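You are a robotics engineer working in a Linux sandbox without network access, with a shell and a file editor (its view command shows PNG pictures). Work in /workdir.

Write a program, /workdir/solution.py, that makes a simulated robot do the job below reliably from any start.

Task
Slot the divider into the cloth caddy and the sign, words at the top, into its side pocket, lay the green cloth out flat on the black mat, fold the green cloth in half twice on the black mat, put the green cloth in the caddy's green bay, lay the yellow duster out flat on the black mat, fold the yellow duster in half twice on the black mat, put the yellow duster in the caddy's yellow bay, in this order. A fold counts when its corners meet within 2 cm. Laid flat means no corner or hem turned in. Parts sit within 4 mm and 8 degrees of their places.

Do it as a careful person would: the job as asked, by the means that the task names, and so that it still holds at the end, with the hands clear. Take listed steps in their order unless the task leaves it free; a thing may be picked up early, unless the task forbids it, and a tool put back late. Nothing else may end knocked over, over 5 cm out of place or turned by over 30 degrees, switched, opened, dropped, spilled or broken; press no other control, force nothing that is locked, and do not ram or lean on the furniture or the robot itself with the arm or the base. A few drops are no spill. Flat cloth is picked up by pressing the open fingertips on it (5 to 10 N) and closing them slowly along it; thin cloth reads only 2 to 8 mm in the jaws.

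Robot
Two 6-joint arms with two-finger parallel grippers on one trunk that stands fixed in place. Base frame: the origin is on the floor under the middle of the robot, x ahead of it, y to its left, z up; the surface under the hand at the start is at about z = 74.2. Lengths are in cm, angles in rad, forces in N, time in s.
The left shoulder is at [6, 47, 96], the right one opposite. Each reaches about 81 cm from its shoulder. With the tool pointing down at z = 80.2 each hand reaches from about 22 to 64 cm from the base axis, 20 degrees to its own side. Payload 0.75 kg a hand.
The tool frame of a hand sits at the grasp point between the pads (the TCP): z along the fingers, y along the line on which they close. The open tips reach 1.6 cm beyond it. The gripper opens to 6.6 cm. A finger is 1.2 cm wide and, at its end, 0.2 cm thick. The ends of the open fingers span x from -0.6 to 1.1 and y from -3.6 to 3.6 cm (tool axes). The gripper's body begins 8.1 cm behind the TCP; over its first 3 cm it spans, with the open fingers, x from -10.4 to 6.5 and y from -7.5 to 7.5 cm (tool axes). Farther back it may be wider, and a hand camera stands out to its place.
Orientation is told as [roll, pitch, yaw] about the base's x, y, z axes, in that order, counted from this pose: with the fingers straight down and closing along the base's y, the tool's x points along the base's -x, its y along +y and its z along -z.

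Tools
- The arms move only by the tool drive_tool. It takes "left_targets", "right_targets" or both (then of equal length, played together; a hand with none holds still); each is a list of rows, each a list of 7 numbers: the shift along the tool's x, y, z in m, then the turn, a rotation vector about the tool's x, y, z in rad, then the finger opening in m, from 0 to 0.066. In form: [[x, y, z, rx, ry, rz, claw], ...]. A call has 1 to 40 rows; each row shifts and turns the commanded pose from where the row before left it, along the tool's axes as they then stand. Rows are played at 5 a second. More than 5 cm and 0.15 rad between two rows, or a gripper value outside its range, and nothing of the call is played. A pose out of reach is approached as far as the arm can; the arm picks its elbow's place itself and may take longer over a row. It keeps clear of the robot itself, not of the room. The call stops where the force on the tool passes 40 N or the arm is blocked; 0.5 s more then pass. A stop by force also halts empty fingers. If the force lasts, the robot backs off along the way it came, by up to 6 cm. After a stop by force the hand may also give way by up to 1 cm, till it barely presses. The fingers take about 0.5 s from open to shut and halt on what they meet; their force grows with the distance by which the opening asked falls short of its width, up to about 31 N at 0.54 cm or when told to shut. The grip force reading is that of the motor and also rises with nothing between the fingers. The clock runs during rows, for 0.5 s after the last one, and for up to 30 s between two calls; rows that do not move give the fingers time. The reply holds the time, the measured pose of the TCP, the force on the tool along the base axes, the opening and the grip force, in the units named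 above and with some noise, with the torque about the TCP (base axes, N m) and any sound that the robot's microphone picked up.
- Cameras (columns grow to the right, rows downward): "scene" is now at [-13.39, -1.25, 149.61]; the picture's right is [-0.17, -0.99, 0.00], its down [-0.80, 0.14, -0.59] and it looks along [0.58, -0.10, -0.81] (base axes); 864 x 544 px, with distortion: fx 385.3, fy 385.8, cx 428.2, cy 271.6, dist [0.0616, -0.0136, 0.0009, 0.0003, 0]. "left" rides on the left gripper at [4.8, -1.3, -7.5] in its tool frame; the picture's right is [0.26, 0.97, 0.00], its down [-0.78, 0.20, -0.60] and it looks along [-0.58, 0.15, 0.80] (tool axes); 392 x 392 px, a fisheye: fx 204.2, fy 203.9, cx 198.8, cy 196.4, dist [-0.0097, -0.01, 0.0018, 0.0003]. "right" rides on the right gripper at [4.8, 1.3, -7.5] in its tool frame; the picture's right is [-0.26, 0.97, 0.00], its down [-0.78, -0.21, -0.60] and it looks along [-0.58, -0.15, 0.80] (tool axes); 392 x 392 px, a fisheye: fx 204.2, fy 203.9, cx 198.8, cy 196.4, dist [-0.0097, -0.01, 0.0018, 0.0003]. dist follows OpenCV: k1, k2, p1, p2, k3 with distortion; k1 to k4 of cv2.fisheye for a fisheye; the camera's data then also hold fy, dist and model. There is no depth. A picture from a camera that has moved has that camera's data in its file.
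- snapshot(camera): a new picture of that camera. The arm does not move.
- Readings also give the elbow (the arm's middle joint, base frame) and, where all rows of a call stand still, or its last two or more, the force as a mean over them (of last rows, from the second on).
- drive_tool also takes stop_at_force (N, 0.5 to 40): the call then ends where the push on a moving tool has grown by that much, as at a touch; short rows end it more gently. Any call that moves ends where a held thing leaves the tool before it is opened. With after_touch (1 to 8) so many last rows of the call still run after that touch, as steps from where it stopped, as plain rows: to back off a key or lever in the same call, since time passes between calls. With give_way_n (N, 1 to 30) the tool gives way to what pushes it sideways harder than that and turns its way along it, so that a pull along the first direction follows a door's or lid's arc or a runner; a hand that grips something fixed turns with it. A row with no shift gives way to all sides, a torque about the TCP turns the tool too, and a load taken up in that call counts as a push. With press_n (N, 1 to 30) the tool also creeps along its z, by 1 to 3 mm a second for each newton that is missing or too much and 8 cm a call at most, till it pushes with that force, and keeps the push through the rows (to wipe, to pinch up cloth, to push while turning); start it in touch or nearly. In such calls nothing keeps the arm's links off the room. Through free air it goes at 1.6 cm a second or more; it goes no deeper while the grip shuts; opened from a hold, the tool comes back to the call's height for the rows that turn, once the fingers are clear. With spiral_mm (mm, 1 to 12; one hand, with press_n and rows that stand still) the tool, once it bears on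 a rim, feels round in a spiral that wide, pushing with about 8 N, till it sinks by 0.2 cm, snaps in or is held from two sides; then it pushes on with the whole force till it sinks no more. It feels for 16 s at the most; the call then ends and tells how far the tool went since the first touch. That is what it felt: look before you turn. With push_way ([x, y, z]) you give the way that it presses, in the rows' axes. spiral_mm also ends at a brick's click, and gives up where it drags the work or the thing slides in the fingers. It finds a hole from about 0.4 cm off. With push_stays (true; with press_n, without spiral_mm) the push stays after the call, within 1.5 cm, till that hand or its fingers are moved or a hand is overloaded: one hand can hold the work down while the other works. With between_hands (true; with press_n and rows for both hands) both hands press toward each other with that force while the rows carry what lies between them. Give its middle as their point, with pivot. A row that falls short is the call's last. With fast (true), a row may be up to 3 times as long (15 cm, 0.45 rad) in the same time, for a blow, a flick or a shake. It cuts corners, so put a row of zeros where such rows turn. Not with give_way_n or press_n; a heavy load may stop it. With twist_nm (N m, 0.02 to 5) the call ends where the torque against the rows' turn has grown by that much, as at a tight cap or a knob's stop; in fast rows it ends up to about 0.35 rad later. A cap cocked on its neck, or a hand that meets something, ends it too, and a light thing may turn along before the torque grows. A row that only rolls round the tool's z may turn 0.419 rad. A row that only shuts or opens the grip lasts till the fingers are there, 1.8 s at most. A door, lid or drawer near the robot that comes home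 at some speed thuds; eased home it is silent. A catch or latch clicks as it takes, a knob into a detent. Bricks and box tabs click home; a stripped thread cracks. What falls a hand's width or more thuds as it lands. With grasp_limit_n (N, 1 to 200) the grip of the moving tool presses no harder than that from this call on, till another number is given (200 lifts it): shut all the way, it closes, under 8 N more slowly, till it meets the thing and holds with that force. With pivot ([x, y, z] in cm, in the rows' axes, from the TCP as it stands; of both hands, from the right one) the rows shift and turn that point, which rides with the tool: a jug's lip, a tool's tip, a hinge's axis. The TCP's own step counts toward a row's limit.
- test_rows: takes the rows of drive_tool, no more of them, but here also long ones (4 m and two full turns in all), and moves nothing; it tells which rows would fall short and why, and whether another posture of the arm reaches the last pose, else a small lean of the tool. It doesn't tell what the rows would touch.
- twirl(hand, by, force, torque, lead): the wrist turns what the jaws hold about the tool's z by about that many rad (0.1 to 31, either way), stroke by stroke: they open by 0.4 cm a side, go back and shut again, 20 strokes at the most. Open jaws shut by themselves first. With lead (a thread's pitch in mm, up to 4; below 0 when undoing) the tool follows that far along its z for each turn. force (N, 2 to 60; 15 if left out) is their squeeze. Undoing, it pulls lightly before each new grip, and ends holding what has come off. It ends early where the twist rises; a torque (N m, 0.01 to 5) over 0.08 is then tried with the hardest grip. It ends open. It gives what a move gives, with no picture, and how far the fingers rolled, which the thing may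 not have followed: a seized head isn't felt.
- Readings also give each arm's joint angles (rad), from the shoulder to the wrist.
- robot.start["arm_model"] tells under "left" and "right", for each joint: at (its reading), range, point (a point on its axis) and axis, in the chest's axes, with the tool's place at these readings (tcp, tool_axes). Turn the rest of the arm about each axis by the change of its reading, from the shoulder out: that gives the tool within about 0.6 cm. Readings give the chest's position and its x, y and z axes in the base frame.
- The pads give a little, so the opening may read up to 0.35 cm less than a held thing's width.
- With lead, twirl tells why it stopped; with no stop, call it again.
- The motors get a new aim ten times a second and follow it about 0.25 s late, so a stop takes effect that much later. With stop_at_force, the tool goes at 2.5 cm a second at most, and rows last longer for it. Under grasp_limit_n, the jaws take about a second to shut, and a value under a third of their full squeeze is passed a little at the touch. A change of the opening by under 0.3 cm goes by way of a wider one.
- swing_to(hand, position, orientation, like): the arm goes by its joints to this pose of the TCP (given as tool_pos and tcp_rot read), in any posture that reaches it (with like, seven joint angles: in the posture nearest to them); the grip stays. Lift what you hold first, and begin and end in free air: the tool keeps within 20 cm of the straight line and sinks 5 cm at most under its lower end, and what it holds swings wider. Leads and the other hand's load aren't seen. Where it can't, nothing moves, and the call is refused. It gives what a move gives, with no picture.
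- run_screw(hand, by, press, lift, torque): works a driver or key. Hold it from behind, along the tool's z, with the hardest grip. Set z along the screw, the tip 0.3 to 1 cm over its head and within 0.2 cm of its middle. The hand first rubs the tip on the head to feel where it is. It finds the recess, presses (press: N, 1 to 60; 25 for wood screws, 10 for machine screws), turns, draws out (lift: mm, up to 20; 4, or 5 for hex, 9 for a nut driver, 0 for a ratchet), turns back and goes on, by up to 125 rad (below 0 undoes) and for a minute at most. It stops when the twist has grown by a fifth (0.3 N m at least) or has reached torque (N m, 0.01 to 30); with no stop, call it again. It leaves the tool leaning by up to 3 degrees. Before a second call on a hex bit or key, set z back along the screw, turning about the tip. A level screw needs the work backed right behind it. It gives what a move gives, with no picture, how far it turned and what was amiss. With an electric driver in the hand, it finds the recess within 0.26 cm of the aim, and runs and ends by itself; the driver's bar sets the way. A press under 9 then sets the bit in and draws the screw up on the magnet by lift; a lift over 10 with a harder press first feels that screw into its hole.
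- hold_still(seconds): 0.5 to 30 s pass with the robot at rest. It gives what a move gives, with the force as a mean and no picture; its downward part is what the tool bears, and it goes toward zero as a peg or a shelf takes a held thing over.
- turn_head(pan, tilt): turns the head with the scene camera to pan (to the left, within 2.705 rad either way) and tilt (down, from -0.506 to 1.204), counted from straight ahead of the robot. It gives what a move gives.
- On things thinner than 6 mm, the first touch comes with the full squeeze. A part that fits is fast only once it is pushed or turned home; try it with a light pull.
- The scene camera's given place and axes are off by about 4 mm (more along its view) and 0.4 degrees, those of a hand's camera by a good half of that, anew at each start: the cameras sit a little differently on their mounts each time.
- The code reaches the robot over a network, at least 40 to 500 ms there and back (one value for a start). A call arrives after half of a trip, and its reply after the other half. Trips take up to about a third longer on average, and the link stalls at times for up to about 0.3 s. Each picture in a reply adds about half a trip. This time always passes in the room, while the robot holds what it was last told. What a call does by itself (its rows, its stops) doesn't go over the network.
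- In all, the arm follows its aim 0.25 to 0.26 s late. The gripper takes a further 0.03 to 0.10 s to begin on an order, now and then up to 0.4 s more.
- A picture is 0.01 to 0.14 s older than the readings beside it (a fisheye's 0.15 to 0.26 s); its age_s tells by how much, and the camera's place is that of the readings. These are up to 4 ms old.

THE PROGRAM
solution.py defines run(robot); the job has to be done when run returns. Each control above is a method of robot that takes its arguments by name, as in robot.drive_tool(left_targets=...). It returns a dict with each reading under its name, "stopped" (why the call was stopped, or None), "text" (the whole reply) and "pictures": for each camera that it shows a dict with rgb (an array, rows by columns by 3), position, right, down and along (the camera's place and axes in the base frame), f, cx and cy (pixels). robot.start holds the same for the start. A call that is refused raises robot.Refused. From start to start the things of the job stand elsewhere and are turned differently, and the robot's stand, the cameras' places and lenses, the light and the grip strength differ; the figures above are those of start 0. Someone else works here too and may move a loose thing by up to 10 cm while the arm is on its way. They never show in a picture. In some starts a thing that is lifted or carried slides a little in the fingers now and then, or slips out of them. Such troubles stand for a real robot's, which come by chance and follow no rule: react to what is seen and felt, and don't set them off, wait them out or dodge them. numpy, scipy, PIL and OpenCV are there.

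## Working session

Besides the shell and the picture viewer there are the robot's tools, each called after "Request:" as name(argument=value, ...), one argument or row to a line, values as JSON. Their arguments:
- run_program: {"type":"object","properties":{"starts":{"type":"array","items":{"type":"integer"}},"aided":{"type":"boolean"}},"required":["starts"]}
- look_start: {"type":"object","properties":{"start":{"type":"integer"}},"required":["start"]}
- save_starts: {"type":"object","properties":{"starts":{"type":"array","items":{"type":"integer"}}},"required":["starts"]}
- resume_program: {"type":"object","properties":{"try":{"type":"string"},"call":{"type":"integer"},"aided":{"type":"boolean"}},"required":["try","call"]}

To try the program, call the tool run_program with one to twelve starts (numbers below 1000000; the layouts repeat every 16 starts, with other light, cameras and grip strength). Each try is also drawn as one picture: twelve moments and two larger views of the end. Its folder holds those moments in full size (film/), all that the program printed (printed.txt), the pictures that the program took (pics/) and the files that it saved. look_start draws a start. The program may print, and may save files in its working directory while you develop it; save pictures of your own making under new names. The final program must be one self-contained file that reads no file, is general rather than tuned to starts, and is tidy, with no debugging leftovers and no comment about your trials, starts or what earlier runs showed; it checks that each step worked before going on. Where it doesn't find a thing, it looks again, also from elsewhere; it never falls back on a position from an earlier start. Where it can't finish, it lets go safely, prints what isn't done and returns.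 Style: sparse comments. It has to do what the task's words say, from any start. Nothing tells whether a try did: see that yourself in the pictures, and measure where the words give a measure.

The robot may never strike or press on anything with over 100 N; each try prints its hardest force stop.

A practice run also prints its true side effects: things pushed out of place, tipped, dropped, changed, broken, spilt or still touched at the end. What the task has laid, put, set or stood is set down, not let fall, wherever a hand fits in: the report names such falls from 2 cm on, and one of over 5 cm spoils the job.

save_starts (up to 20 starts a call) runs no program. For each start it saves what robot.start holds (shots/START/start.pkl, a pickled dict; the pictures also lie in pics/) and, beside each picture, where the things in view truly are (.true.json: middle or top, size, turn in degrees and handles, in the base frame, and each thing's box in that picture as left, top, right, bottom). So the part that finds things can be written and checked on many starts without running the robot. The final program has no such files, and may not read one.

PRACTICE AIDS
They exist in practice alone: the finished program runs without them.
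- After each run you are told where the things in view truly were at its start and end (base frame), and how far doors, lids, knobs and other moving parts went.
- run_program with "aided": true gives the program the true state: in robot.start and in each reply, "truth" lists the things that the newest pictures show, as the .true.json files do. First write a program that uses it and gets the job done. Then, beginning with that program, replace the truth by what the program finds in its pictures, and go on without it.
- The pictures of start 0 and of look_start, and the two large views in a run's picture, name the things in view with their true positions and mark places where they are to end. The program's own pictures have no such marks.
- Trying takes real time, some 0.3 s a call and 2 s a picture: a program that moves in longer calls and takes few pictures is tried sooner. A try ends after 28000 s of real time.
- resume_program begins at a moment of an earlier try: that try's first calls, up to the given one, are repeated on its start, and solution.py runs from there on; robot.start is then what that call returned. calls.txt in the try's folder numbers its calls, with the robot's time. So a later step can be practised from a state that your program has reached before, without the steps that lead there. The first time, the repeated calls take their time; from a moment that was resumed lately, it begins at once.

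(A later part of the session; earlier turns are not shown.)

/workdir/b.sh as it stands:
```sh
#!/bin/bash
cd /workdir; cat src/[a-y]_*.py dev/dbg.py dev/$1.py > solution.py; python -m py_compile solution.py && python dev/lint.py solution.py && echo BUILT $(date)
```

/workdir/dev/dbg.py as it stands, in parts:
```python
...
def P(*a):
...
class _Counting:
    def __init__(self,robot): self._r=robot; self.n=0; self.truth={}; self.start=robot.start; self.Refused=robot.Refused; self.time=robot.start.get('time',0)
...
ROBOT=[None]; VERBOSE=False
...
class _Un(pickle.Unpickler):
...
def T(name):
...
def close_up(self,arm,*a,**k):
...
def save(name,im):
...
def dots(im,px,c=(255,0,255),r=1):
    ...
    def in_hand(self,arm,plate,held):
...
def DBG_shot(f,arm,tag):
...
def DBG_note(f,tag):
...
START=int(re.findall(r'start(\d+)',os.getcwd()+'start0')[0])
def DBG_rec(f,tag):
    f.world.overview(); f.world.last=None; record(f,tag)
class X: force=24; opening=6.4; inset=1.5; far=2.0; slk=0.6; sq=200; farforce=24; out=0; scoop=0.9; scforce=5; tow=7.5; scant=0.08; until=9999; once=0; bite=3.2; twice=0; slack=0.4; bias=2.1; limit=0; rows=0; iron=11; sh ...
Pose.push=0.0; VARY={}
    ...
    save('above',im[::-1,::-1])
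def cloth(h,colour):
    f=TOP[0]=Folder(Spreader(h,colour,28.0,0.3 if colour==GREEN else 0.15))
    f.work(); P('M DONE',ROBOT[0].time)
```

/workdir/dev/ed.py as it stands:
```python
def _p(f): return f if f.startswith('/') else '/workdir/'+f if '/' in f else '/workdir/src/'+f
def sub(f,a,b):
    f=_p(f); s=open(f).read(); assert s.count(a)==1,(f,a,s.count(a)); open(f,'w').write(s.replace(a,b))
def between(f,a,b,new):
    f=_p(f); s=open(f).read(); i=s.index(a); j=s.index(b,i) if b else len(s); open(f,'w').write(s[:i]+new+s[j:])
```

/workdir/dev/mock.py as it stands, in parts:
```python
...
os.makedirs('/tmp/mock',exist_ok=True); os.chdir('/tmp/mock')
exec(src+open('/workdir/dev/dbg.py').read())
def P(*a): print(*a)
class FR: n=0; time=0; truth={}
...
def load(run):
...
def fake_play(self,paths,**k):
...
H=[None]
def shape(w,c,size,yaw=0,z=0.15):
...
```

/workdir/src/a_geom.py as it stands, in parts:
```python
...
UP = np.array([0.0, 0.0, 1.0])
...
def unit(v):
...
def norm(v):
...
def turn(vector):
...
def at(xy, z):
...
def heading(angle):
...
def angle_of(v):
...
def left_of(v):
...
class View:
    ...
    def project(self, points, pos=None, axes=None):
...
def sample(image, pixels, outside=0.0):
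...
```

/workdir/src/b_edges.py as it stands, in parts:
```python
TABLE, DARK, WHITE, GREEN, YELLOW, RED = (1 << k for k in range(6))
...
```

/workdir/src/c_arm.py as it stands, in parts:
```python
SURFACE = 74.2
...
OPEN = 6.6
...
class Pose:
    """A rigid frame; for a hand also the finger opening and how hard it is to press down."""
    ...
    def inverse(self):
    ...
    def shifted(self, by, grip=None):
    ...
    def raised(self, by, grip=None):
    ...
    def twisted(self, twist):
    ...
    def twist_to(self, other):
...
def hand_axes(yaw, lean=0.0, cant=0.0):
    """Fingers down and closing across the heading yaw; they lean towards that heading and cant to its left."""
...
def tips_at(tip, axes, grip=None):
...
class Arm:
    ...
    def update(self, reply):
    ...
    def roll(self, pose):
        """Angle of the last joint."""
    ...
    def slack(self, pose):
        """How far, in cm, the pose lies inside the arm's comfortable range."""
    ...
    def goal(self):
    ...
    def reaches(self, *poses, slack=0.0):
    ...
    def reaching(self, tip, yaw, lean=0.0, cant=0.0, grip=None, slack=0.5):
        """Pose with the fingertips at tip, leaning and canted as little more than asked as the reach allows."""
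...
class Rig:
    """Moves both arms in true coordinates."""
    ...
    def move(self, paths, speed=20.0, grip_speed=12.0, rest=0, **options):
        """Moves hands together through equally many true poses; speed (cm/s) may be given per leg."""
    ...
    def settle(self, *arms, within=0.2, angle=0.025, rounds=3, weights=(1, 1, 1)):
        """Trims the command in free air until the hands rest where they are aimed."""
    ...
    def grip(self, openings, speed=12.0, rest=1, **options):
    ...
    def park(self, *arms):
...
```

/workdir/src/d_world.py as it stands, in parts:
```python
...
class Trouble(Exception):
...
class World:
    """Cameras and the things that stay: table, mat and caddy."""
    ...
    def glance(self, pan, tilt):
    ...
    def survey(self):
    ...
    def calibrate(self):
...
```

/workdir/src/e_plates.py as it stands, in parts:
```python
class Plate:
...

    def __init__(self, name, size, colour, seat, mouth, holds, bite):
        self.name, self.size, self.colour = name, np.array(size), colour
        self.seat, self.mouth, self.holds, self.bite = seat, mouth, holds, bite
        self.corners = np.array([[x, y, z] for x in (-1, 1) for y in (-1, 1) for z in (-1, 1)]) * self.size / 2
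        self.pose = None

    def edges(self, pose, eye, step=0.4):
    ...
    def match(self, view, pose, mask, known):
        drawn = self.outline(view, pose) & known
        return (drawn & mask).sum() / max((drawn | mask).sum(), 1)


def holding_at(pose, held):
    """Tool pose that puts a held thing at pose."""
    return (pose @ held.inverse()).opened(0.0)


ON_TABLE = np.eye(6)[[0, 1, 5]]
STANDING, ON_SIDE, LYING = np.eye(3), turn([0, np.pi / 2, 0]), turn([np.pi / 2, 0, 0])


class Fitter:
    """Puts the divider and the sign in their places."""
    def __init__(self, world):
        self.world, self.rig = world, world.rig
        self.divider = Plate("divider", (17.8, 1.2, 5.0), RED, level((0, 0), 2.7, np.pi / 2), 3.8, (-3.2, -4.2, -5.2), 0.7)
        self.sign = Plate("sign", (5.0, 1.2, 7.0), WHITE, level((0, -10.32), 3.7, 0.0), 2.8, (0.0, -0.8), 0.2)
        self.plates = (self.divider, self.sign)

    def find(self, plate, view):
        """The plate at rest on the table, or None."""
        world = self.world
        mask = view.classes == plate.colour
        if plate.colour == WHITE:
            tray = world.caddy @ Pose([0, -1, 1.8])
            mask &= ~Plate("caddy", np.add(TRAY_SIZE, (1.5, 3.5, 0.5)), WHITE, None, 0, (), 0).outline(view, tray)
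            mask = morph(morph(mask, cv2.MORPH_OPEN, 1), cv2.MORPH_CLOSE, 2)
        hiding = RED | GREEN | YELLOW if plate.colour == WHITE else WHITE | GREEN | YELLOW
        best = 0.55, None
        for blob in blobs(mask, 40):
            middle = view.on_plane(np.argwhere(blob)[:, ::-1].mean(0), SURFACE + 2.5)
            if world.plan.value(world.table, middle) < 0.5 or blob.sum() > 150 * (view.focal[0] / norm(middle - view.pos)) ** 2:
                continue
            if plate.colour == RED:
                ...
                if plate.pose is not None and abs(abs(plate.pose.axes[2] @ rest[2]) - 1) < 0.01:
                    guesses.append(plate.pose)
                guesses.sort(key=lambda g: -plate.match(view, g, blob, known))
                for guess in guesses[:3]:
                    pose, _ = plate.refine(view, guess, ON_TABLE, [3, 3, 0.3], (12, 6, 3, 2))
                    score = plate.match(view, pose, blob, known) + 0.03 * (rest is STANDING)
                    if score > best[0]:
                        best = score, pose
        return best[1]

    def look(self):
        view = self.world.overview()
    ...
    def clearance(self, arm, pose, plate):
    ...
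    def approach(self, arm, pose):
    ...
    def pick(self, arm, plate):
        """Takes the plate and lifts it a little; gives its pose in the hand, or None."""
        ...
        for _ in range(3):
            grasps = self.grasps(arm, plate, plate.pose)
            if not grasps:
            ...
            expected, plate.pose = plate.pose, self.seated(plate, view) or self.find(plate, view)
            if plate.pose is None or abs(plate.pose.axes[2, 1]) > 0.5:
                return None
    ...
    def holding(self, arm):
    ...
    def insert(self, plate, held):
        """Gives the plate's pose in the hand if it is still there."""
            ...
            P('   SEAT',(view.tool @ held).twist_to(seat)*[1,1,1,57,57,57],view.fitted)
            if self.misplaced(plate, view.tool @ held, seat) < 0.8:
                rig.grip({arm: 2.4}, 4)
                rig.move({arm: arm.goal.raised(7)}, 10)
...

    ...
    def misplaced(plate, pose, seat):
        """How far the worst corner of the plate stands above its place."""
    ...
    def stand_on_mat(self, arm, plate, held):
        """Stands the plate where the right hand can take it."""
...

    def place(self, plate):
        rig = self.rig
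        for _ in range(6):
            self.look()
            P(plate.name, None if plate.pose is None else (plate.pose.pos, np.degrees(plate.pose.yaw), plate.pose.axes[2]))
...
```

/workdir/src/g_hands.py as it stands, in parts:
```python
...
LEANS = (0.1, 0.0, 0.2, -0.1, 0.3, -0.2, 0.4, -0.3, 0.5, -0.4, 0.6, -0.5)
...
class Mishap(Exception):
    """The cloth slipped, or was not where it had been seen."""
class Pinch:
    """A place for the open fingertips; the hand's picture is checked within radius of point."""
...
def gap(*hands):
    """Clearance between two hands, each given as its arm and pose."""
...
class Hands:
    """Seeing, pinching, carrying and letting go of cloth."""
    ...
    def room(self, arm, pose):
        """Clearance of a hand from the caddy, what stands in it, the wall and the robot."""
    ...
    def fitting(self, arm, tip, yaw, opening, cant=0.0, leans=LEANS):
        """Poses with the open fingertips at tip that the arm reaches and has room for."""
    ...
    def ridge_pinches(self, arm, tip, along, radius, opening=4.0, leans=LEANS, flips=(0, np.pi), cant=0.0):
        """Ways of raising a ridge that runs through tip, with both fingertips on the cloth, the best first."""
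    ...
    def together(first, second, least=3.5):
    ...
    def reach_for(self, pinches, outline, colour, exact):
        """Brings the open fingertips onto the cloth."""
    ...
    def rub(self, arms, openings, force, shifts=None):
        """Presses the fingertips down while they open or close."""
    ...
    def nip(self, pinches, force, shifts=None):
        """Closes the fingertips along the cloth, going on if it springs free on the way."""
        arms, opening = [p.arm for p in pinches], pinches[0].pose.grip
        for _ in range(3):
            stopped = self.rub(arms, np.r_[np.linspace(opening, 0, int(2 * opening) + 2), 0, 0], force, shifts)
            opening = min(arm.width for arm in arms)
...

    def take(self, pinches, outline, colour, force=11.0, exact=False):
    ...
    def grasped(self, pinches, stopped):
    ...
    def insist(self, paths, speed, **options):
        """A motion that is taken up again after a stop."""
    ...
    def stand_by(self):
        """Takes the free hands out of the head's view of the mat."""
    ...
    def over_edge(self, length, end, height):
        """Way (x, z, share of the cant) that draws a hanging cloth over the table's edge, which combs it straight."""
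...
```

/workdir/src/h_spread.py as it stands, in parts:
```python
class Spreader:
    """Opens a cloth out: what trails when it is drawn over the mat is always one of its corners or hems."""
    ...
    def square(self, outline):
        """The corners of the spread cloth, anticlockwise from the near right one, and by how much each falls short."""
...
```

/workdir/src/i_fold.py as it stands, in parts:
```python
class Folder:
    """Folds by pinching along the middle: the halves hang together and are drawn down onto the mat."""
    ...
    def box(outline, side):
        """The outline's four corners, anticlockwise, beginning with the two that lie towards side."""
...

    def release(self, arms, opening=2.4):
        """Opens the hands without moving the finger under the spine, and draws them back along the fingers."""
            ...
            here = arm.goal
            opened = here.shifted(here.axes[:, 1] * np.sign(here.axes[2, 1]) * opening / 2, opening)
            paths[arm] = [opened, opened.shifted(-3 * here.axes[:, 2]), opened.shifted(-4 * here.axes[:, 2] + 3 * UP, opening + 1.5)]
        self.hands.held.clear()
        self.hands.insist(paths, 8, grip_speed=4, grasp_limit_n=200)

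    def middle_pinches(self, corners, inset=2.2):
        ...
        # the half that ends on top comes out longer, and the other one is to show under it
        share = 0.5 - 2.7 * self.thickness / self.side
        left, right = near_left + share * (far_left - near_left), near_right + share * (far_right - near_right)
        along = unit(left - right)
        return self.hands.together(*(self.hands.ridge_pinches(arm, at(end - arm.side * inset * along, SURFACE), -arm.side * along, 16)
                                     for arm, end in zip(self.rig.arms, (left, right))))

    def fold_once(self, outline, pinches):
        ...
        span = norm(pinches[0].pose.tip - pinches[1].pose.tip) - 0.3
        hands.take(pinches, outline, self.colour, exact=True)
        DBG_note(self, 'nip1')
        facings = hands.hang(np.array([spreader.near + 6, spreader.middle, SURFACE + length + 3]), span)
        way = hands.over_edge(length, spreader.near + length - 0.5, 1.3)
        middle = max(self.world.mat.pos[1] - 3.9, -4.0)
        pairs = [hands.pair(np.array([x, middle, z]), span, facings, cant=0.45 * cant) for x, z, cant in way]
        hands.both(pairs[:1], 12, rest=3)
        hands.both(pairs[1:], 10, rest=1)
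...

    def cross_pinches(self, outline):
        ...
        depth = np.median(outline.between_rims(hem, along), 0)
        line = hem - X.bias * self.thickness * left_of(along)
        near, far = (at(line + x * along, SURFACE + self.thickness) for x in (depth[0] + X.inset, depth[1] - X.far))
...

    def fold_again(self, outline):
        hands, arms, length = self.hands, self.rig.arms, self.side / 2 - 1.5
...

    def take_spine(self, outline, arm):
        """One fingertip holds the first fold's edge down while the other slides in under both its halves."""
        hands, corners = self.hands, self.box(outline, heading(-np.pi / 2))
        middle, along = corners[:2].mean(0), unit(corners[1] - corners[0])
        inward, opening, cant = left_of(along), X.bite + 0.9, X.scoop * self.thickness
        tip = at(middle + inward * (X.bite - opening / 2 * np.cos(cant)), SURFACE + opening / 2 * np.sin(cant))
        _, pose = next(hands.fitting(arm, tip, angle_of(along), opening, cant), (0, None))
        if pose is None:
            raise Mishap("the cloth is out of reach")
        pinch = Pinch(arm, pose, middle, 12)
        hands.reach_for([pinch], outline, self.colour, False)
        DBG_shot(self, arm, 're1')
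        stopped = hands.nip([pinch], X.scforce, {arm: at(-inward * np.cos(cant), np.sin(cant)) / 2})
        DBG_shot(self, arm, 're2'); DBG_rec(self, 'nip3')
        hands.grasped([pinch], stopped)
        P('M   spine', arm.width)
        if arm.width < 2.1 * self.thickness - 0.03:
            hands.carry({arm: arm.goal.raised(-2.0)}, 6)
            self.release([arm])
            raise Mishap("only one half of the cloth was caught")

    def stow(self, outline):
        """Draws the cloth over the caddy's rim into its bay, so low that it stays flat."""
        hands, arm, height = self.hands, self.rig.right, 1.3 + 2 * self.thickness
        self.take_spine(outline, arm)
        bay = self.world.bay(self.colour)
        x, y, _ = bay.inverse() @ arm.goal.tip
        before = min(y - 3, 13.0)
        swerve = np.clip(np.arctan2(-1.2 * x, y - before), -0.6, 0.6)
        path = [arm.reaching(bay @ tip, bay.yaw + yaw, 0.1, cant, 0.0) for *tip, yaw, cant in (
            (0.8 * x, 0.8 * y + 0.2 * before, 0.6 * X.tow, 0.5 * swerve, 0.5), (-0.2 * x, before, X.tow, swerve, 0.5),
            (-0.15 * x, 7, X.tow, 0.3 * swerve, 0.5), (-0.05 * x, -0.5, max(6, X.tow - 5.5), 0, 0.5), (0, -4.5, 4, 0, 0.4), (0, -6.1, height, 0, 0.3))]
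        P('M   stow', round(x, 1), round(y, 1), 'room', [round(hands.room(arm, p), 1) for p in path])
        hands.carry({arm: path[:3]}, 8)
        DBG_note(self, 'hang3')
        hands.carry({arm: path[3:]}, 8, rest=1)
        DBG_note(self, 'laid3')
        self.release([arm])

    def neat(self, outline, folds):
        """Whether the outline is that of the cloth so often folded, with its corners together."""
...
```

View /workdir/v/a.png

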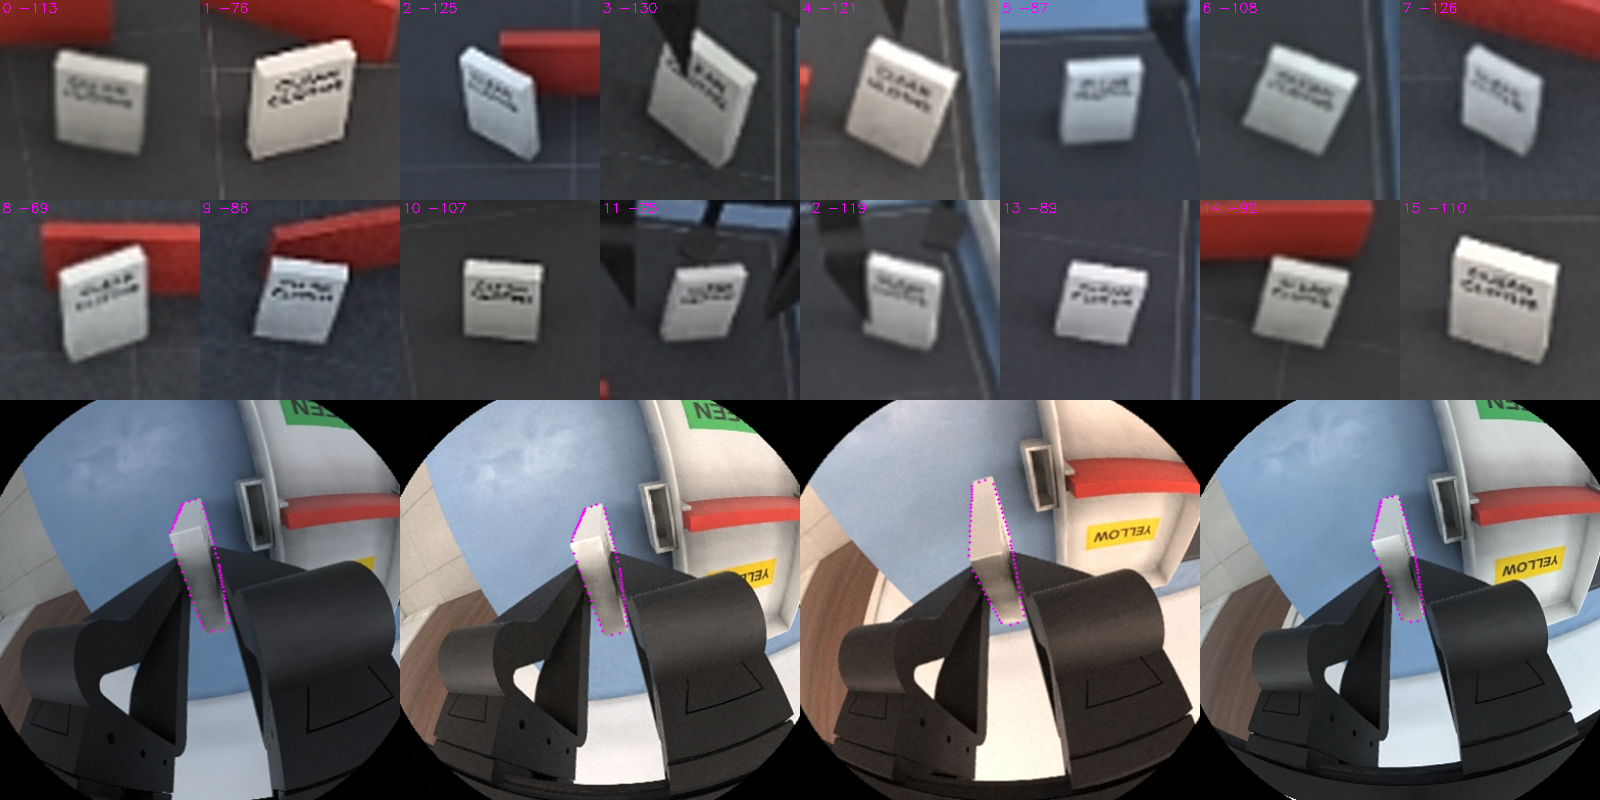

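```bash
cd /workdir && cp -r src dev/old/src_0630 && cat > dev/e1.py <<'E'
import sys; sys.path.insert(0,'dev')
from ed import *
f='e_plates.py'
sub(f,'''    def __init__(self, name, size, colour, seat, mouth, holds, bite):
        self.name, self.size, self.colour = name, np.array(size), colour
        self.seat, self.mouth, self.holds, self.bite = seat, mouth, holds, bite
''','''    def __init__(self, name, size, colour, seat=None, mouth=0.0, holds=(), bite=0.0, feet=()):
        self.name, self.size, self.colour = name, np.array(size), colour
        self.seat, self.mouth, self.holds, self.bite, self.feet = seat, mouth, holds, bite, feet
''')
sub(f,'''def holding_at(pose, held):''','''    def worded(self, view, pose):
        """The pose with its z towards the words, where the picture tells."""
        eye = unit(pose.inverse() @ view.pos)
        patch = np.array([[x, np.sign(eye[1]) * self.size[1] / 2, z] for x in np.linspace(-1.7, 1.7, 12) for z in np.linspace(0.8, 2.8, 9)])
        grey = np.where(view.classes & (WHITE | DARK | TABLE), np.log(view.rgb.mean(-1) + 5), np.nan).astype(np.float32)
        top, bottom = (np.std(sample(grey, view.project(pose @ (patch * [1, 1, end])))) for end in (1, -1))
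        P('   worded', round(eye[1], 2), round(top, 3), round(bottom, 3))
        return pose @ OVER if abs(eye[1]) > 0.3 and bottom > 1.5 * top + 0.02 else pose


def holding_at(pose, held):''')
sub(f,'''        return (drawn & mask).sum() / max((drawn | mask).sum(), 1)


''','''        return (drawn & mask).sum() / max((drawn | mask).sum(), 1)

''')
sub(f,'''turn([np.pi / 2, 0, 0])
''','''turn([np.pi / 2, 0, 0])
OVER = Pose(np.zeros(3), turn([0, np.pi, 0]))
''')
sub(f,'''3.8, (-3.2, -4.2, -5.2), 0.7)''','''3.8, (-3.2, -4.2, -5.2), 0.7,
                             ((3, 0, 0), (-3, 0, 0)))''')
sub(f,'''2.8, (0.0, -0.8), 0.2)''','''2.8, (0.0, -0.8), 0.2, ((0, 0, -2),))''')
sub(f,'''WHITE, None, 0, (), 0).outline''','''WHITE).outline''')
sub(f,'''        return best[1]

    def look(self):''','''        return plate.worded(view, best[1]) if best[1] and plate is self.sign else best[1]

    def look(self):''')
sub(f,'''            if plate.pose is None or abs(plate.pose.axes[2, 1]) > 0.5:''','''            if plate.pose is None or plate.pose.axes[2, 2] < 0.8:''')
sub(f,'''            if self.misplaced(plate, view.tool @ held, seat) < 0.8:
''','''            if self.misplaced(plate, view.tool @ held, seat) < 0.8 or attempt and arm.pose.pos[2] - target.pos[2] < depth - 1.1:
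''')
between(f,'''    def place(self, plate):''',None,'''    def loose_grasps(self, arm, plate):
        """Ways of taking a fallen plate that leave its top edge free for the other hand, the best first."""
        pose, found = plate.pose, []
        lying = abs(pose.axes[2, 1]) > 0.5
        across = pose.axes[:, 2 * (plate is self.divider) if lying else 1]
        z = max(pose.pos[2] + np.abs(pose.axes[2]) @ plate.size / 2 - 2.0, SURFACE + 0.1)
        for foot, half, lean in product(plate.feet, (0, np.pi), LEANS):
            grasp = tips_at(at(pose @ foot, z), hand_axes(angle_of(left_of(across)) + half, lean), OPEN if lying else 3.6)
            if arm.reaches(grasp, grasp.raised(5), slack=0.2):
                crowded = max(1 - self.clearance(arm, grasp, plate), 0)
                found += [(abs(lean) + 0.3 * abs(arm.roll(grasp)) + crowded, grasp)] * (crowded < 1.2)
        return [grasp for _, grasp in sorted(found, key=lambda f: f[0])]

    def meeting(self, arm, plate, held):
        """Poses in which the other hand takes the plate by its top edge, and the plate's pose in that hand."""
        other, grasps, best = self.rig.other(arm), [], (np.inf, None)
        for pose, yaw, lean in product((held, held @ OVER)[:1 + (plate is self.divider)], (0, np.pi), (0, 0.3, -0.3)):
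            grasp = Pose(at(plate.holds[0] * heading(yaw), plate.size[2] / 2 - plate.bite - 0.2), hand_axes(yaw, lean))
            if gap((arm, Pose(np.zeros(3), grip=OPEN)), (other, (pose @ grasp).opened(5.0))) > 1.0:
                grasps.append((pose @ grasp, grasp.inverse(), abs(lean)))
        for x, yaw, lean, cant in product((33, 39), np.arange(-3, 3, 0.4), np.arange(-0.6, 1.5, 0.25), np.arange(-0.8, 0.9, 0.2)):
            giving = Pose([x, 0, SURFACE + 19], hand_axes(yaw, lean, cant), 0.0)
            for grasp, taken, cost in grasps if arm.slack(giving) > 1.5 else ():
                taking = (giving @ grasp).opened(5.0)
                for hand, pose in ((arm, giving), (other, taking)):
                    cost += 4 * (1 + pose.axes[2, 2]) ** 2 + 0.4 * hand.side * pose.axes[1, 2]
                if cost < best[0] and min(other.slack(taking.shifted(-back * taking.axes[:, 2])) for back in (0, 7)) > 1.5:
                    best = cost, (giving, taking, taken)
        return best[1]

    def hand_over(self, arm, plate, giving, taking, taken):
        rig, other = self.rig, self.rig.other(arm)
        rig.move({arm: giving}, 12)
        rig.move({other: [taking.shifted(-7 * taking.axes[:, 2] + 10 * other.side * np.eye(3)[1]), taking.shifted(-7 * taking.axes[:, 2])]}, 15)
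        rig.settle(arm, other)
        DBG_plate(self, other, 'meet')
        rig.move({other: taking}, 5, stop_at_force=12)
        rig.grip({other: 0.0}, 4, rest=2)
        if not self.holding(other):
            rig.move({other: [other.goal.opened(5.0), other.goal.shifted(-7 * taking.axes[:, 2], 5.0)]}, 8)
            rig.park(other)
            return False
        rig.grip({arm: min(arm.width + 2, OPEN)}, 4)
        rig.move({arm: arm.goal.shifted(-7 * giving.axes[:, 2])}, 8)
        rig.park(arm)
        held = self.in_hand(other, plate, taken)[0]
        if held is not None:
            self.stand_on_mat(other, plate, held)
        return True

    def stand_up(self, plate):
        """Stands a fallen plate on the mat; one that cannot be handed over is laid there."""
        rig = self.rig
        arm = rig.right if self.loose_grasps(rig.right, plate) else rig.left
        own = np.zeros(6)
        for height in (7, 5):
            grasps = self.loose_grasps(arm, plate)
            if not grasps:
                return
            self.approach(arm, grasps[0].raised(height))
            rig.settle(arm)
            view = self.world.close_up(arm)
            plate.pose, own = self.find(plate, view) or plate.pose, view.tool.twist_to(arm.pose)
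            DBG_plate(self, arm, 'loose', view, plate)
        grasp = (self.loose_grasps(arm, plate) or grasps)[0].twisted(own)
        rig.move({arm: grasp.raised(3)}, 6, stop_at_force=10)
        rig.settle(arm, within=0.15)
        rig.move({arm: grasp.raised(-0.3)}, 2.5, stop_at_force=8)
        rig.grip({arm: 0.0}, 4, rest=2)
        held, width = arm.pose.inverse() @ plate.pose.twisted(own), arm.width
        rig.move({arm: arm.goal.raised(3)}, 6)
        rig.move({arm: arm.reaching(arm.goal.tip + 7 * UP, arm.goal.facing)}, 10)
        P('M   loose', arm.name, width, arm.width, held.pos)
        if arm.width < 0.6:
            return
        gripped = np.abs(held.axes[1]) @ plate.size
        meeting = abs(arm.width - gripped) < 0.6 and self.meeting(arm, plate, Pose(held.pos * [1, 0, 1], held.axes))
        if not meeting or not self.hand_over(arm, plate, *meeting):
            down = arm.reaching(at(self.world.mat.pos + [-8, 0, 0], SURFACE), -arm.side * 0.9, grip=0.0)
            rig.move({arm: [down.raised(14), down.raised(9)]}, 12)
            rig.move({arm: down}, 2.5, stop_at_force=6)
            rig.grip({arm: OPEN}, 4)

    def place(self, plate):
        rig, world = self.rig, self.world
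        for attempt in range(9):
            self.look()
            P('M', plate.name, ROBOT[0].n, ROBOT[0].time, None if plate.pose is None else (plate.pose.pos, round(np.degrees(plate.pose.yaw)), plate.pose.axes[2]), {k: v for k, v in T(('red divider', 'white sign')[plate is self.sign]).items() if k in ('centre', 'tilt', 'yaw')})
            if plate.pose is None:
                world.glance((-0.4, 0.4)[attempt % 2], 0.15)
                self.look()
                world.glance(0.0, 0.0)
                if plate.pose is None:
                    continue
            seat = world.caddy @ plate.seat
            if norm(plate.pose.pos - seat.pos) < 0.5 and self.misplaced(plate, plate.pose, seat) < 0.8:
                world.fitted.append(plate)
                return
            if plate.pose.axes[2, 2] < 0.8:
                self.stand_up(plate)
            else:
                arm = rig.right if self.grasps(rig.right, plate, plate.pose) else rig.left
                held = self.pick(arm, plate)
                if held is not None and arm is rig.right:
                    held = self.insert(plate, held)
                if held is not None:
                    self.stand_on_mat(arm, plate, held)
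            rig.park()
        raise Trouble(f"the {plate.name} is not in its place")
''')

f='g_hands.py'
sub(f,'''        for _ in range(3):
            stopped = self.rub(arms''','''        for _ in range(6):
            stopped = self.rub(arms''')
f='h_spread.py'
f='i_fold.py'
sub(f,'''        share = 0.5 - 2.7 * self.thickness / self.side''','''        share = 0.5 - X.shift1 / self.side''')
sub(f,'''-arm.side * along, 16)''','''-arm.side * along, 16, X.open1)''')
sub(f,'''        hands.take(pinches, outline, self.colour, exact=True)''','''        hands.take(pinches, outline, self.colour, X.force1, exact=True)''')
sub(f,'''        way = hands.over_edge(length, spreader.near + length - 0.5, 1.3)
        middle = max(self.world.mat.pos[1] - 3.9, -4.0)
''','''        middle = max(self.world.mat.pos[1] - 3.9, -4.0)
        way = hands.over_edge(length, spreader.near + length - 0.4 - 0.17 * middle, 1.3)
''')
between(f,'''        line = hem - X.bias''','''    def fold_again''','''        # the half that ends on top comes out longer, most of all at the hem
        for inset, short in ((0, 0), (-0.4, 0), (0, -0.4), (-0.4, -0.4), (0.4, -0.5), (-0.8, 0.4), (-0.8, -0.5), (-0.9, 1.0), (0.9, -0.7)):
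            near, far = (at(hem + x * along - (X.bias * self.thickness + aside) * left_of(along), SURFACE + self.thickness)
                         for x, aside in ((depth[0] + X.inset + inset, X.aside), (depth[1] - X.far - short, 0.0)))
            pair = hands.together(hands.ridge_pinches(self.rig.left, near, along, 16, X.opening, (0.45, 0.55, 0.63), [0]),
                                  hands.ridge_pinches(self.rig.right, far, along, 16, X.opening, (0.15, 0.07, 0.0, -0.08, -0.16, -0.24), [0]), 2.5)
            if pair:
                P('M   cross', inset, short, depth)
                return pair
        raise Mishap("the cloth is out of reach")

''')
between(f,'''    def take_spine''','''    def neat''','''    def take_spine(self, outline, arm):
        """One fingertip holds the first fold's edge down while the other gathers both its halves; gives where it is held."""
        hands, corners = self.hands, self.box(outline, heading(-np.pi / 2))
        along = unit(corners[1] - corners[0])
        middle, inward = corners[:2].mean(0) - X.off * along, left_of(along)
        if X.ridge:
            bite, opening, cant, z = X.ropen + X.rflap, X.ropen, 0.0, 3 * self.thickness
        else:
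            bite, opening, cant = X.bite, X.bite + 0.9, X.scoop * self.thickness
            z = opening / 2 * np.sin(cant)
        tip = at(middle + inward * (bite - opening / 2 * np.cos(cant)), SURFACE + z)
        _, pose = next(hands.fitting(arm, tip, angle_of(along), opening, cant), (0, None))
        if pose is None:
            raise Mishap("the cloth is out of reach")
        pinch = Pinch(arm, pose, middle, 12)
        hands.reach_for([pinch], outline, self.colour, False)
        DBG_shot(self, arm, 're1')
        stopped = hands.nip([pinch], X.rforce if X.ridge else X.scforce, {arm: at(-inward * np.cos(cant), np.sin(cant)) / 2})
        DBG_shot(self, arm, 're2'); DBG_rec(self, 'nip3')
        hands.grasped([pinch], stopped)
        P('M   spine', arm.width)
        if arm.width < 2.1 * self.thickness - 0.03:
            hands.carry({arm: arm.goal.raised(-2.0)}, 6)
            self.release([arm])
            raise Mishap("only one half of the cloth was caught")
        return bite

    def stow(self, outline):
        """Draws the cloth over the caddy's rim into its bay."""
        hands, arm, height = self.hands, self.rig.right, 1.3 + 2 * self.thickness
        bite = self.take_spine(outline, arm)
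        bay = self.world.bay(self.colour) @ Pose([-X.off, 0, 0])
        x, y, _ = bay.inverse() @ arm.goal.tip
        before, length = min(y - 3, 13.0), self.side / 2 - bite
        end, swerve = (4.7 + 1.5 * X.ridge) - length, np.clip(np.arctan2(-1.2 * x, y - before), -0.6, 0.6)
        tow = X.tow or length + 3.7
        swerve *= tow < 10
        path = [arm.reaching(bay @ tip, bay.yaw + yaw, 0.1, cant, 0.0) for *tip, yaw, cant in (
            (0.8 * x, 0.8 * y + 0.2 * before, 0.6 * tow, 0.5 * swerve, (X.tcant + 0.3) / 2), (-0.2 * x * (tow < 10), before, tow, swerve, X.tcant),
            (-0.15 * x * (tow < 10), 7, tow, 0.3 * swerve, X.tcant), (0, end + X.touch * length, 0.83 * length if tow > 10 else 5.5, 0, X.tcant),
            (0, end + 0.15 * length, 0.37 * length, 0, (X.tcant + X.ecant) / 2), (0, end, height, 0, X.ecant))]
        P('M   stow', round(x, 1), round(y, 1), 'room', [round(hands.room(arm, p), 1) for p in path])
        hands.carry({arm: path[:3]}, 8)
        DBG_note(self, 'hang3')
        hands.carry({arm: path[3:]}, 8, rest=1)
        DBG_note(self, 'laid3')
        if X.ridge:
            hands.carry({arm: arm.goal.raised(0.2 + 3 * self.thickness - height)}, 4)
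            hands.held.clear()
            hands.rub([arm], np.r_[0, 0, np.linspace(0, X.ropen, 10), X.ropen], X.unforce, {arm: -bay.axes[:, 1] / 2})
            hands.insist({arm: arm.goal.raised(5)}, 8)
        else:
            self.release([arm], under=-bay.axes[:, 1])

''')
sub(f,'''    def release(self, arms, opening=2.4):''','''    def release(self, arms, opening=2.4, under=None):''')
sub(f,'''            opened = here.shifted(here.axes[:, 1] * np.sign(here.axes[2, 1]) * opening / 2, opening)
''','''            opened = here.shifted(here.axes[:, 1] * np.sign(here.axes[2, 1]) * opening / 2, opening)
            if under is not None and here.axes[:, 2] @ under > -0.1:
                opened = here.opened(opening + 1.5).shifted(0.3 * UP + 0.8 * under)
''')
f='dev/dbg.py'
sub(f,'class X: ','class X: shift1=0.8; open1=4.0; force1=11; aside=0.25; off=0; ridge=0; ropen=4.4; rflap=1.2; rforce=16; unforce=7; tcant=0.5; ecant=0.3; touch=0.52; ')
sub(f,'def cloth(h,colour):','''def DBG_plate(f,arm,tag,v=None,plate=None):
    v=v or f.world.view(arm.name); im=v.rgb.copy()
    if plate is not None: dots(im,v.project(plate.pose@plate.edges(plate.pose,v.pos).points))
    save(tag,im)
def cloth(h,colour):''')
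E
python dev/e1.py && cat > dev/p_k.py <<'E'
VARY.update(shift1=0,open1=0,force1=0,inset=0,force=0,farforce=0,ridge=0,rforce=0,off=0,tcant=0,ecant=0,touch=0,tow=0,aside=0)
def dropping(f,which,share,cant):
    carry=f.carry; done=[]
    def c(arm,plate,held,target):
        if plate is not which or done: return carry(arm,plate,held,target)
        done.append(1); up=arm.goal.raised(5); tip=up.tip+share*at(target.tip-up.tip,0.0)
        f.rig.move({arm:[up,arm.reaching(tip,up.facing+0.3,0.2,cant,0.0)]},12); f.rig.grip({arm:4},20); f.rig.grip({arm:0},20)
        P('M DROPPED',plate.name)
    f.carry=c
@guarded
def run(robot):
    rig=Rig(robot); w=World(rig); rig.park(); w.survey(); w.calibrate(); f=Fitter(w); j=START-100
    dropping(f,*[(f.divider,0.0,0.35),(f.divider,0.8,0.3),(f.sign,0.0,0.4),(f.sign,1.0,0.4),(f.sign,0.0,-0.4),(f.divider,0.2,-0.3)][j%6])
    for p in f.plates:
        try: f.place(p)
        except Exception as e: P('M FAILED',repr(e)); rig.park()
    P('M PLATES',ROBOT[0].time)
    h=Hands(w); X.until=1250; X.once=1; X.f2=5; X.looks=40; X.short=1.3; X.accept=2.0
    for k in range(9):
        n=j//2*3+k; b=[n>>i&1 for i in range(4)]; g=START%2==0
        X.force1=(15,21)[b[0]]; X.open1=(4.0,3.0)[b[1]]; X.shift1=1.45 if g else 0.5; X.inset=2.6 if g else 2.0
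        X.force=X.farforce=24 if g else (12,18)[b[0]^b[1]]; X.ridge=int(not g); X.rforce=(10,18)[b[0]]
        if g: X.tow=0; X.off=(0,2.5)[b[0]]; X.tcant=(0.5,-0.3)[b[1]]; X.ecant=(0.3,-0.1)[b[2]]; X.touch=(0.55,0.3)[b[0]^b[1]^b[2]]
        else: X.tow=(7.5,0)[b[1]]; X.off=0; X.tcant=(0.4,-0.2)[b[2]]; X.ecant=0.0; X.touch=0.62
        P('M CYCLE',k,{k:getattr(X,k) for k in VARY})
        cloth(h,(GREEN,YELLOW)[START%2])
E
./b.sh p_k; cat dev/t_m.py dev/mock.py
```

```text
BUILT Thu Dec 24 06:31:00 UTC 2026
exec(open('/workdir/dev/mock.py').read())
for run,dy in (('025_start34',0),('025_start48',-1.5),('025_start40',0)):
  for colour in (GREEN,YELLOW):
    w=load(run); w.mat=w.mat.shifted([0,dy,0]); w.caddy=w.caddy.shifted([0,dy,0]); h=H[0]=Hands(w); sp=Spreader(h,colour,28.0,0.3 if colour==GREEN else 0.15); f=Folder(sp); my=w.mat.pos[1]
    print('==',run,colour,w.mat.pos)
    o=shape(w,(44.3,sp.middle),(28,28),0.03)
    if 1:
        h.stand_by(); sp.smooth(o,sp.square(o)[0],[2]*4)
        h.stand_by(); f.fold_once(o,f.middle_pinches(sp.square(o)[0])); y=(w.rig.left.goal.tip[1]+w.rig.right.goal.tip[1])/2; print('mid',y)
        h.stand_by(); f.fold_again(shape(w,(37.3,y+0.3),(14.8,28),0.02)); y=(w.rig.left.goal.tip[1]+w.rig.right.goal.tip[1])/2
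    x=w.rig.right.goal.tip[0]; print("endx",x,y); h.stand_by(); f.stow(shape(w,(x-4,y-0.3),(15,14.5)))
    w.close_up=lambda *a,**k:1/0
    for xy in (w.bay(colour).pos[:2],np.array([38,y])):
        try: f.from_above(xy,75.)
        except ZeroDivisionError: print('above',w.rig.right.goal.axes[:,2],w.rig.right.goal.tip)
    w.rig.park()
exec(open('/workdir/dev/util.py').read())
src=''.join(open(f).read() for f in sorted(glob.glob('/workdir/src/[a-y]_*.py')))
os.makedirs('/tmp/mock',exist_ok=True); os.chdir('/tmp/mock')
exec(src+open('/workdir/dev/dbg.py').read())
def P(*a): print(*a)
class FR: n=0; time=0; truth={}
ROBOT[0]=FR
for k in ('DBG_look','DBG_note','DBG_shot','DBG_aim','DBG_hand','DBG_rec','measure'): globals()[k]=lambda *a,**k:None
def load(run):
    f=sorted(glob.glob(f'/workdir/runs/{run}/ck*.pkl'))[0]
    sp,n,tr=_Un(open(f,'rb')).load(); w=sp.world
    w.edge=w.plan.xy[w.table & (np.abs(w.plan.xy[..., 1]) < 15), 0].min(); w.gaze=(0,.9)
    fit=Fitter(w); w.fitted=list(fit.plates); return w
def fake_play(self,paths,**k):
    h=H[0]; worst={}
    n=max(len(p) for p in paths.values())
    for i in range(n):
        for a,p in paths.items():
            a.aim=a.sent=a.read=p[min(i,len(p)-1)]; a.width=max(a.aim.grip,0.9)
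            worst[a.name+' slack']=min(worst.get(a.name+' slack',99),a.slack(a.aim)); worst[a.name+' room']=min(worst.get(a.name+' room',99),h.room(a,a.goal.opened(a.aim.grip)))
            worst[a.name+' z']=min(worst.get(a.name+' z',99),(a.goal@a.body(a.aim.grip))[:,2].min()-SURFACE+1)
        worst['gap']=min(worst.get('gap',99),gap(*((a,a.goal.opened(a.aim.grip)) for a in self.arms))-1.5)
    bad={k:round(v,1) for k,v in worst.items() if v<0.3}
    if bad: print('   BAD',n,bad,[a.goal.tip for a in paths],[s.function for s in __import__('inspect').stack()[2:5]])
    FR.time+=n*.2+.5
Rig.play=fake_play
Hands.locate=lambda *a:np.zeros(6)
H=[None]
def shape(w,c,size,yaw=0,z=0.15):
    return Outline(w.plan,w.plan.fill(rectangle(level(c,0,yaw),size)),SURFACE+z)
```

```bash
cd /workdir && python - <<'E'
import sys; sys.path.insert(0,'dev')
from ed import *
f='i_fold.py'
between(f,'''            opened = here.shifted(here.axes[:, 1] * np.sign''','''            paths[arm] = [opened, opened.shifted(-3''','''            way = here.axes[:, 1] * -np.sign(here.axes[:, 1] @ under)
            opened = here.shifted(at(way, abs(way[2])) * opening / 2, opening)
''')
sub(f,'opening=2.4, under=None','under=-UP, opening=2.4')
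E
cat > dev/t_m.py <<'E'
exec(open('/workdir/dev/mock.py').read())
Rig.settle=lambda *a,**k:None
for run,dy in (('025_start34',0),('025_start48',-1.5),('025_start40',0)):
  for colour in (GREEN,YELLOW):
    g=colour==GREEN; X.shift1=1.45 if g else 0.5; X.inset=2.6 if g else 2.0; X.ridge=int(not g)
    w=load(run); w.mat=w.mat.shifted([0,dy,0]); w.caddy=w.caddy.shifted([0,dy,0]); h=H[0]=Hands(w); sp=Spreader(h,colour,28.0,0.3 if colour==GREEN else 0.15); f=Folder(sp); my=w.mat.pos[1]
    print('==',run,colour,w.mat.pos)
    o=shape(w,(44.3,sp.middle),(28,28),0.03)
    h.stand_by(); f.fold_once(o,f.middle_pinches(sp.square(o)[0])); y=(w.rig.left.goal.tip[1]+w.rig.right.goal.tip[1])/2; x=w.rig.left.goal.tip[0]; print('mid',x,y)
    h.stand_by(); f.fold_again(shape(w,(x-5.7-0.2*g,y+0.3),(14.5+0.5*g,28),0.02)); y=(w.rig.left.goal.tip[1]+w.rig.right.goal.tip[1])/2
    x=w.rig.right.goal.tip[0]; print("endx",x,y)
    for X.tow,X.off,X.tcant,X.ecant,X.touch in ((0,2.5,-0.3,-0.1,0.3),(0,0,0.5,0.3,0.55)) if g else ((7.5,0,-0.2,0,0.62),(0,0,0.4,0,0.62)):
        h.stand_by(); f.stow(shape(w,(x-4,y-0.3),(15,14.5)))
    w.rig.park()
E
python dev/t_m.py 2>&1 | grep -v 'pinched\|touch\|square\|spine' | cut -c1-200
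cat > dev/t_p.py <<'E'
exec(open('/workdir/dev/mock.py').read())
import time
DBG_plate=lambda *a:None
Rig.settle=lambda *a,**k:None
w=load('025_start48'); w.fitted=[]; h=H[0]=Hands(w); f=Fitter(w); f.cloths=w.plan.xy[...,0]<0
class V: pass
def cu(arm,**k): v=V(); v.tool=arm.pose; return v
w.close_up=cu; f.find=lambda p,v:p.pose; f.in_hand=lambda a,p,held:(held,None)
gr=Rig.grip
def grip(self,o,*a,**k):
    gr(self,o,*a,**k)
    for arm,x in o.items():
        if x==0: W[arm]=W.pop('next',1.1); 
        else: W.pop(arm,None)
    for arm in self.arms: arm.width=W.get(arm,arm.width)
Rig.grip=grip
def pl(self,paths,**k):
    fake_play(self,paths,**k)
    for arm in self.arms: arm.width=W.get(arm,arm.width)
Rig.play=pl
mt=f.meeting
def meeting(*a):
    t=time.time(); r=mt(*a); print('  meeting %.1fs'%(time.time()-t),r and (r[0].pos,r[0].axes[:,2],r[1].pos,r[1].axes[:,2],round(w.rig.right.roll(r[0]),1),round(w.rig.left.roll(r[1]),1))); return r
f.meeting=meeting
for plate,xy,yaw,rest in ((f.divider,(50.7,-13.5),1.8,LYING),(f.divider,(52,-3),1.5,LYING),(f.divider,(45,12),0.3,LYING),(f.sign,(40,-10),0.5,LYING),(f.sign,(48,-52),3.5,LYING),(f.sign,(55,-15),2,LYING),(f.sign,(45,-5),1.5,ON_SIDE),(f.sign,(45,-5),1.5,OVER.axes)):
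    W={'next':4.9 if rest is LYING else 1.1}
    for p in f.plates: p.pose=None
    plate.pose=Pose(at(xy,SURFACE+np.abs(rest[2])@plate.size/2),turn(UP*yaw)@rest); w.rig.park(); FR.time=0
    print('==',plate.name,xy,yaw); f.stand_up(plate); print('  t',FR.time,[a.goal.tip for a in w.rig.arms])
E
python dev/t_p.py 2>&1 | cut -c1-220
```

```text
== 025_start34 8 [47.42  3.94 74.2 ]
mid 42.644923001511785 0.04109426420797302
M   cross 0 0 [-0.1 15.1]
M   leans [0.63, 0.07] [31.8 -0.6] [42.4 -0.1]
M   bar 42.91910412886641 0.12 -1.5595000190520039
endx 42.329489698311406 -0.24117410916391302
M   stow 0.1 21.1 room [11.1, 11.4, 10.9, 7.6, 4.0, 1.8]
M   stow 0.1 21.1 room [9.6, 11.3, 10.9, 8.5, 2.8, 0.6]
== 025_start34 16 [47.42  3.94 74.2 ]
mid 42.644923623147896 0.041094195634735264
M   cross 0 0 [-0.1 14.6]
M   leans [0.63, 0.07] [31.7 -0.3] [42.4  0.2]
   BAD 17 {'right slack': 0.2} [array([28.76, -0.33, 79.35]), array([42.35,  0.16, 79.35])] ['carry', 'hover', 'fold_again']
M   bar 42.91910412886641 0.12 -1.5595000190520039
endx 42.32949011313393 -0.24117203649556274
M   stow -19.2 23.5 room [9.6, 4.9, 4.1, 5.5, 5.4, 4.1]
M   stow -19.2 23.5 room [9.7, 9.1, 8.6, 6.5, 4.6, 4.1]
== 025_start48 8 [48.32 -6.8  74.2 ]
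mid 44.1940906708613 -3.804728144333396
M   cross 0 0 [-0.1 15.1]
M   leans [0.55, 0.0] [33.3 -4.6] [43.9 -4.2]
M   bar 43.818377420399926 0.35 -4.0
endx 44.18012033460925 -2.954421364119253
M   stow 1.3 29.0 room [14.6, 11.4, 10.9, 7.6, 4.0, 1.8]
M   stow 1.3 29.0 room [12.3, 11.3, 10.9, 8.5, 2.8, 0.6]
== 025_start48 16 [48.32 -6.8  74.2 ]
mid 44.19409122888548 -3.804727871030969
M   cross 0 0 [-0.1 14.6]
M   leans [0.55, 0.0] [33.2 -4.3] [43.9 -3.9]
M   bar 43.818377420399926 0.35 -4.0
endx 44.18010722518647 -2.9544027582541617
M   stow -18.0 31.4 room [13.6, 5.0, 4.1, 5.5, 5.4, 4.1]
M   stow -18.0 31.4 room [12.4, 9.1, 8.6, 6.5, 4.6, 4.1]
== 025_start40 8 [46.97 -0.59 74.2 ]
mid 42.4547208983595 -3.9009278363668676
M   cross 0 0 [-0.1 15.1]
M   leans [0.55, 0.0] [31.5 -4.6] [42.1 -4.1]
M   bar 42.46573100133288 0.35 -4.0
endx 42.82751852293751 -2.953235982976171
M   stow 1.0 23.0 room [12.5, 11.4, 10.9, 7.6, 4.0, 1.8]
M   stow 1.0 22.9 room [10.4, 11.3, 10.9, 8.5, 2.8, 0.6]
== 025_start40 16 [46.97 -0.59 74.2 ]
mid 42.45472176397398 -3.9009278704870134
M   cross 0 0 [-0.1 14.6]
M   leans [0.55, 0.0] [31.4 -4.3] [42.1 -3.8]
M   bar 42.46573100133288 0.35 -4.0
endx 42.82751765529798 -2.9532296606206705
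M   stow -18.2 25.3 room [10.8, 5.0, 4.1, 5.5, 5.4, 4.1]
M   stow -18.2 25.3 room [9.9, 9.1, 8.6, 6.5, 4.6, 4.1]
== divider (50.7, -13.5) 1.8
M   loose right 4.9 4.9 [3.  0.  0.8]
  meeting 0.5s (array([33. ,  0. , 93.2]), array([ 0.04,  0.72, -0.69]), array([27.12,  2.46, 94.22]), array([-0.14, -0.68, -0.72]), 0.3, -0.2)
  t 42.5 [array([36.4 , -2.33, 81.  ]), array([ 26.98, -44.  , 100.6 ])]
== divider (52, -3) 1.5
M   loose right 4.9 4.9 [-3.06 -0.    1.1 ]
  meeting 0.5s (array([33. ,  0. , 93.2]), array([-0.24,  0.68, -0.69]), array([38.44,  3.73, 92.93]), array([ 0.14, -0.68, -0.72]), 0.1, 2.6)
   BAD 31 {'left slack': -0.2} [array([37.7 ,  7.42, 96.8 ])] ['move', 'hand_over', 'stand_up']
  t 43.099999999999994 [array([36.4 , -2.33, 81.  ]), array([ 26.98, -44.  , 100.6 ])]
== divider (45, 12) 0.3
M   loose left 4.9 4.9 [ 3.  -0.   0.8]
  meeting 0.4s (array([33. ,  0. , 93.2]), array([ 0.04, -0.72, -0.69]), array([27.12, -2.46, 94.22]), array([-0.14,  0.68, -0.72]), 0.7, -1.2)
  t 37.49999999999999 [array([ 26.98,  44.  , 100.6 ]), array([ 34.26, -17.35,  81.  ])]
== sign (40, -10) 0.5
M   loose right 4.9 4.9 [ 2.  -0.   0.8]
  meeting 0.5s (array([39. ,  0. , 93.2]), array([ 0.13,  0.55, -0.83]), array([40.06,  4.54, 95.42]), array([-0.19, -0.8 , -0.56]), 2.4, 0.2)
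   BAD 8 {'gap': 0.2} [array([39.76,  3.25, 94.52])] ['move', 'hand_over', 'stand_up']
   BAD 9 {'gap': 0.2} [array([39.76,  3.25, 94.52])] ['grip', 'grip', 'hand_over']
   BAD 10 {'gap': 0.2} [array([39.21,  0.88, 91.88])] ['grip', 'grip', 'hand_over']
   BAD 25 {'left slack': -0.2} [array([35.31, -2.34, 81.2 ])] ['move', 'carry', 'stand_on_mat']
  t 47.50000000000001 [array([35.31, -2.34, 83.5 ]), array([ 26.98, -44.  , 100.6 ])]
== sign (48, -52) 3.5
M   loose right 4.9 4.9 [ 2.  -0.   0.8]
  meeting 0.5s (array([39. ,  0. , 93.2]), array([ 0.13,  0.55, -0.83]), array([40.06,  4.54, 95.42]), array([-0.19, -0.8 , -0.56]), 2.4, 0.2)
   BAD 8 {'gap': 0.2} [array([39.76,  3.25, 94.52])] ['move', 'hand_over', 'stand_up']
   BAD 9 {'gap': 0.2} [array([39.76,  3.25, 94.52])] ['grip', 'grip', 'hand_over']
   BAD 10 {'gap': 0.2} [array([39.21,  0.88, 91.88])] ['grip', 'grip', 'hand_over']
   BAD 25 {'left slack': -0.2} [array([35.31, -2.34, 81.2 ])] ['move', 'carry', 'stand_on_mat']
  t 43.7 [array([35.31, -2.34, 83.5 ]), array([ 26.98, -44.  , 100.6 ])]
== sign (55, -15) 2
M   loose right 4.9 4.9 [-2.  -0.   0.8]
  meeting 0.5s (array([39. ,  0. , 93.2]), array([ 0.13,  0.77, -0.62]), array([39.65,  3.74, 96.7 ]), array([-0.11, -0.61, -0.78]), -1.5, -0.3)
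   BAD 23 {'left slack': 0.2} [array([35.31, -2.34, 81.2 ])] ['move', 'carry', 'stand_on_mat']
  t 41.699999999999996 [array([35.31, -2.34, 83.5 ]), array([ 26.98, -44.  , 100.6 ])]
== sign (45, -5) 1.5
M   loose right 1.1 1.1 [-2.  -0.   1.8]
  meeting 0.5s (array([33. ,  0. , 93.2]), array([ 0.1,  0.6, -0.8]), array([33.88,  5.07, 94.85]), array([-0.1 , -0.57, -0.81]), -0.8, -1.9)
   BAD 8 {'gap': -0.2} [array([33.72,  4.16, 93.55])] ['move', 'hand_over', 'stand_up']
   BAD 9 {'gap': -0.2} [array([33.72,  4.16, 93.55])] ['grip', 'grip', 'hand_over']
   BAD 5 {'gap': -0.2} [array([33.16,  0.95, 91.93])] ['grip', 'grip', 'hand_over']
   BAD 35 {'left slack': -0.9} [array([35.33, -8.82, 81.27])] ['move', 'carry', 'stand_on_mat']
  t 41.5 [array([35.33, -8.82, 83.57]), array([ 26.98, -44.  , 100.6 ])]
== sign (45, -5) 1.5
M   loose right 1.1 1.1 [ 0.  -0.   2.8]
  meeting 1.6s None
  t 19.6 [array([ 26.98,  44.  , 100.6 ]), array([40.32, -5.3 , 74.2 ])]
```

```bash
cd /workdir && python - <<'E'
import sys; sys.path.insert(0,'dev')
from ed import *
f='e_plates.py'
sub(f,'product((33, 39), np','product((37, 42), np')
sub(f,'-arm.side * 0.9, grip=0.0)','-arm.side * 0.9, cant=0.5 * self.holding(arm), grip=0.0)')
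E
python dev/t_p.py 2>&1 | grep -c None; ./b.sh p_k
```

```text
1
BUILT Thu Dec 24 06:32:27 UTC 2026
```

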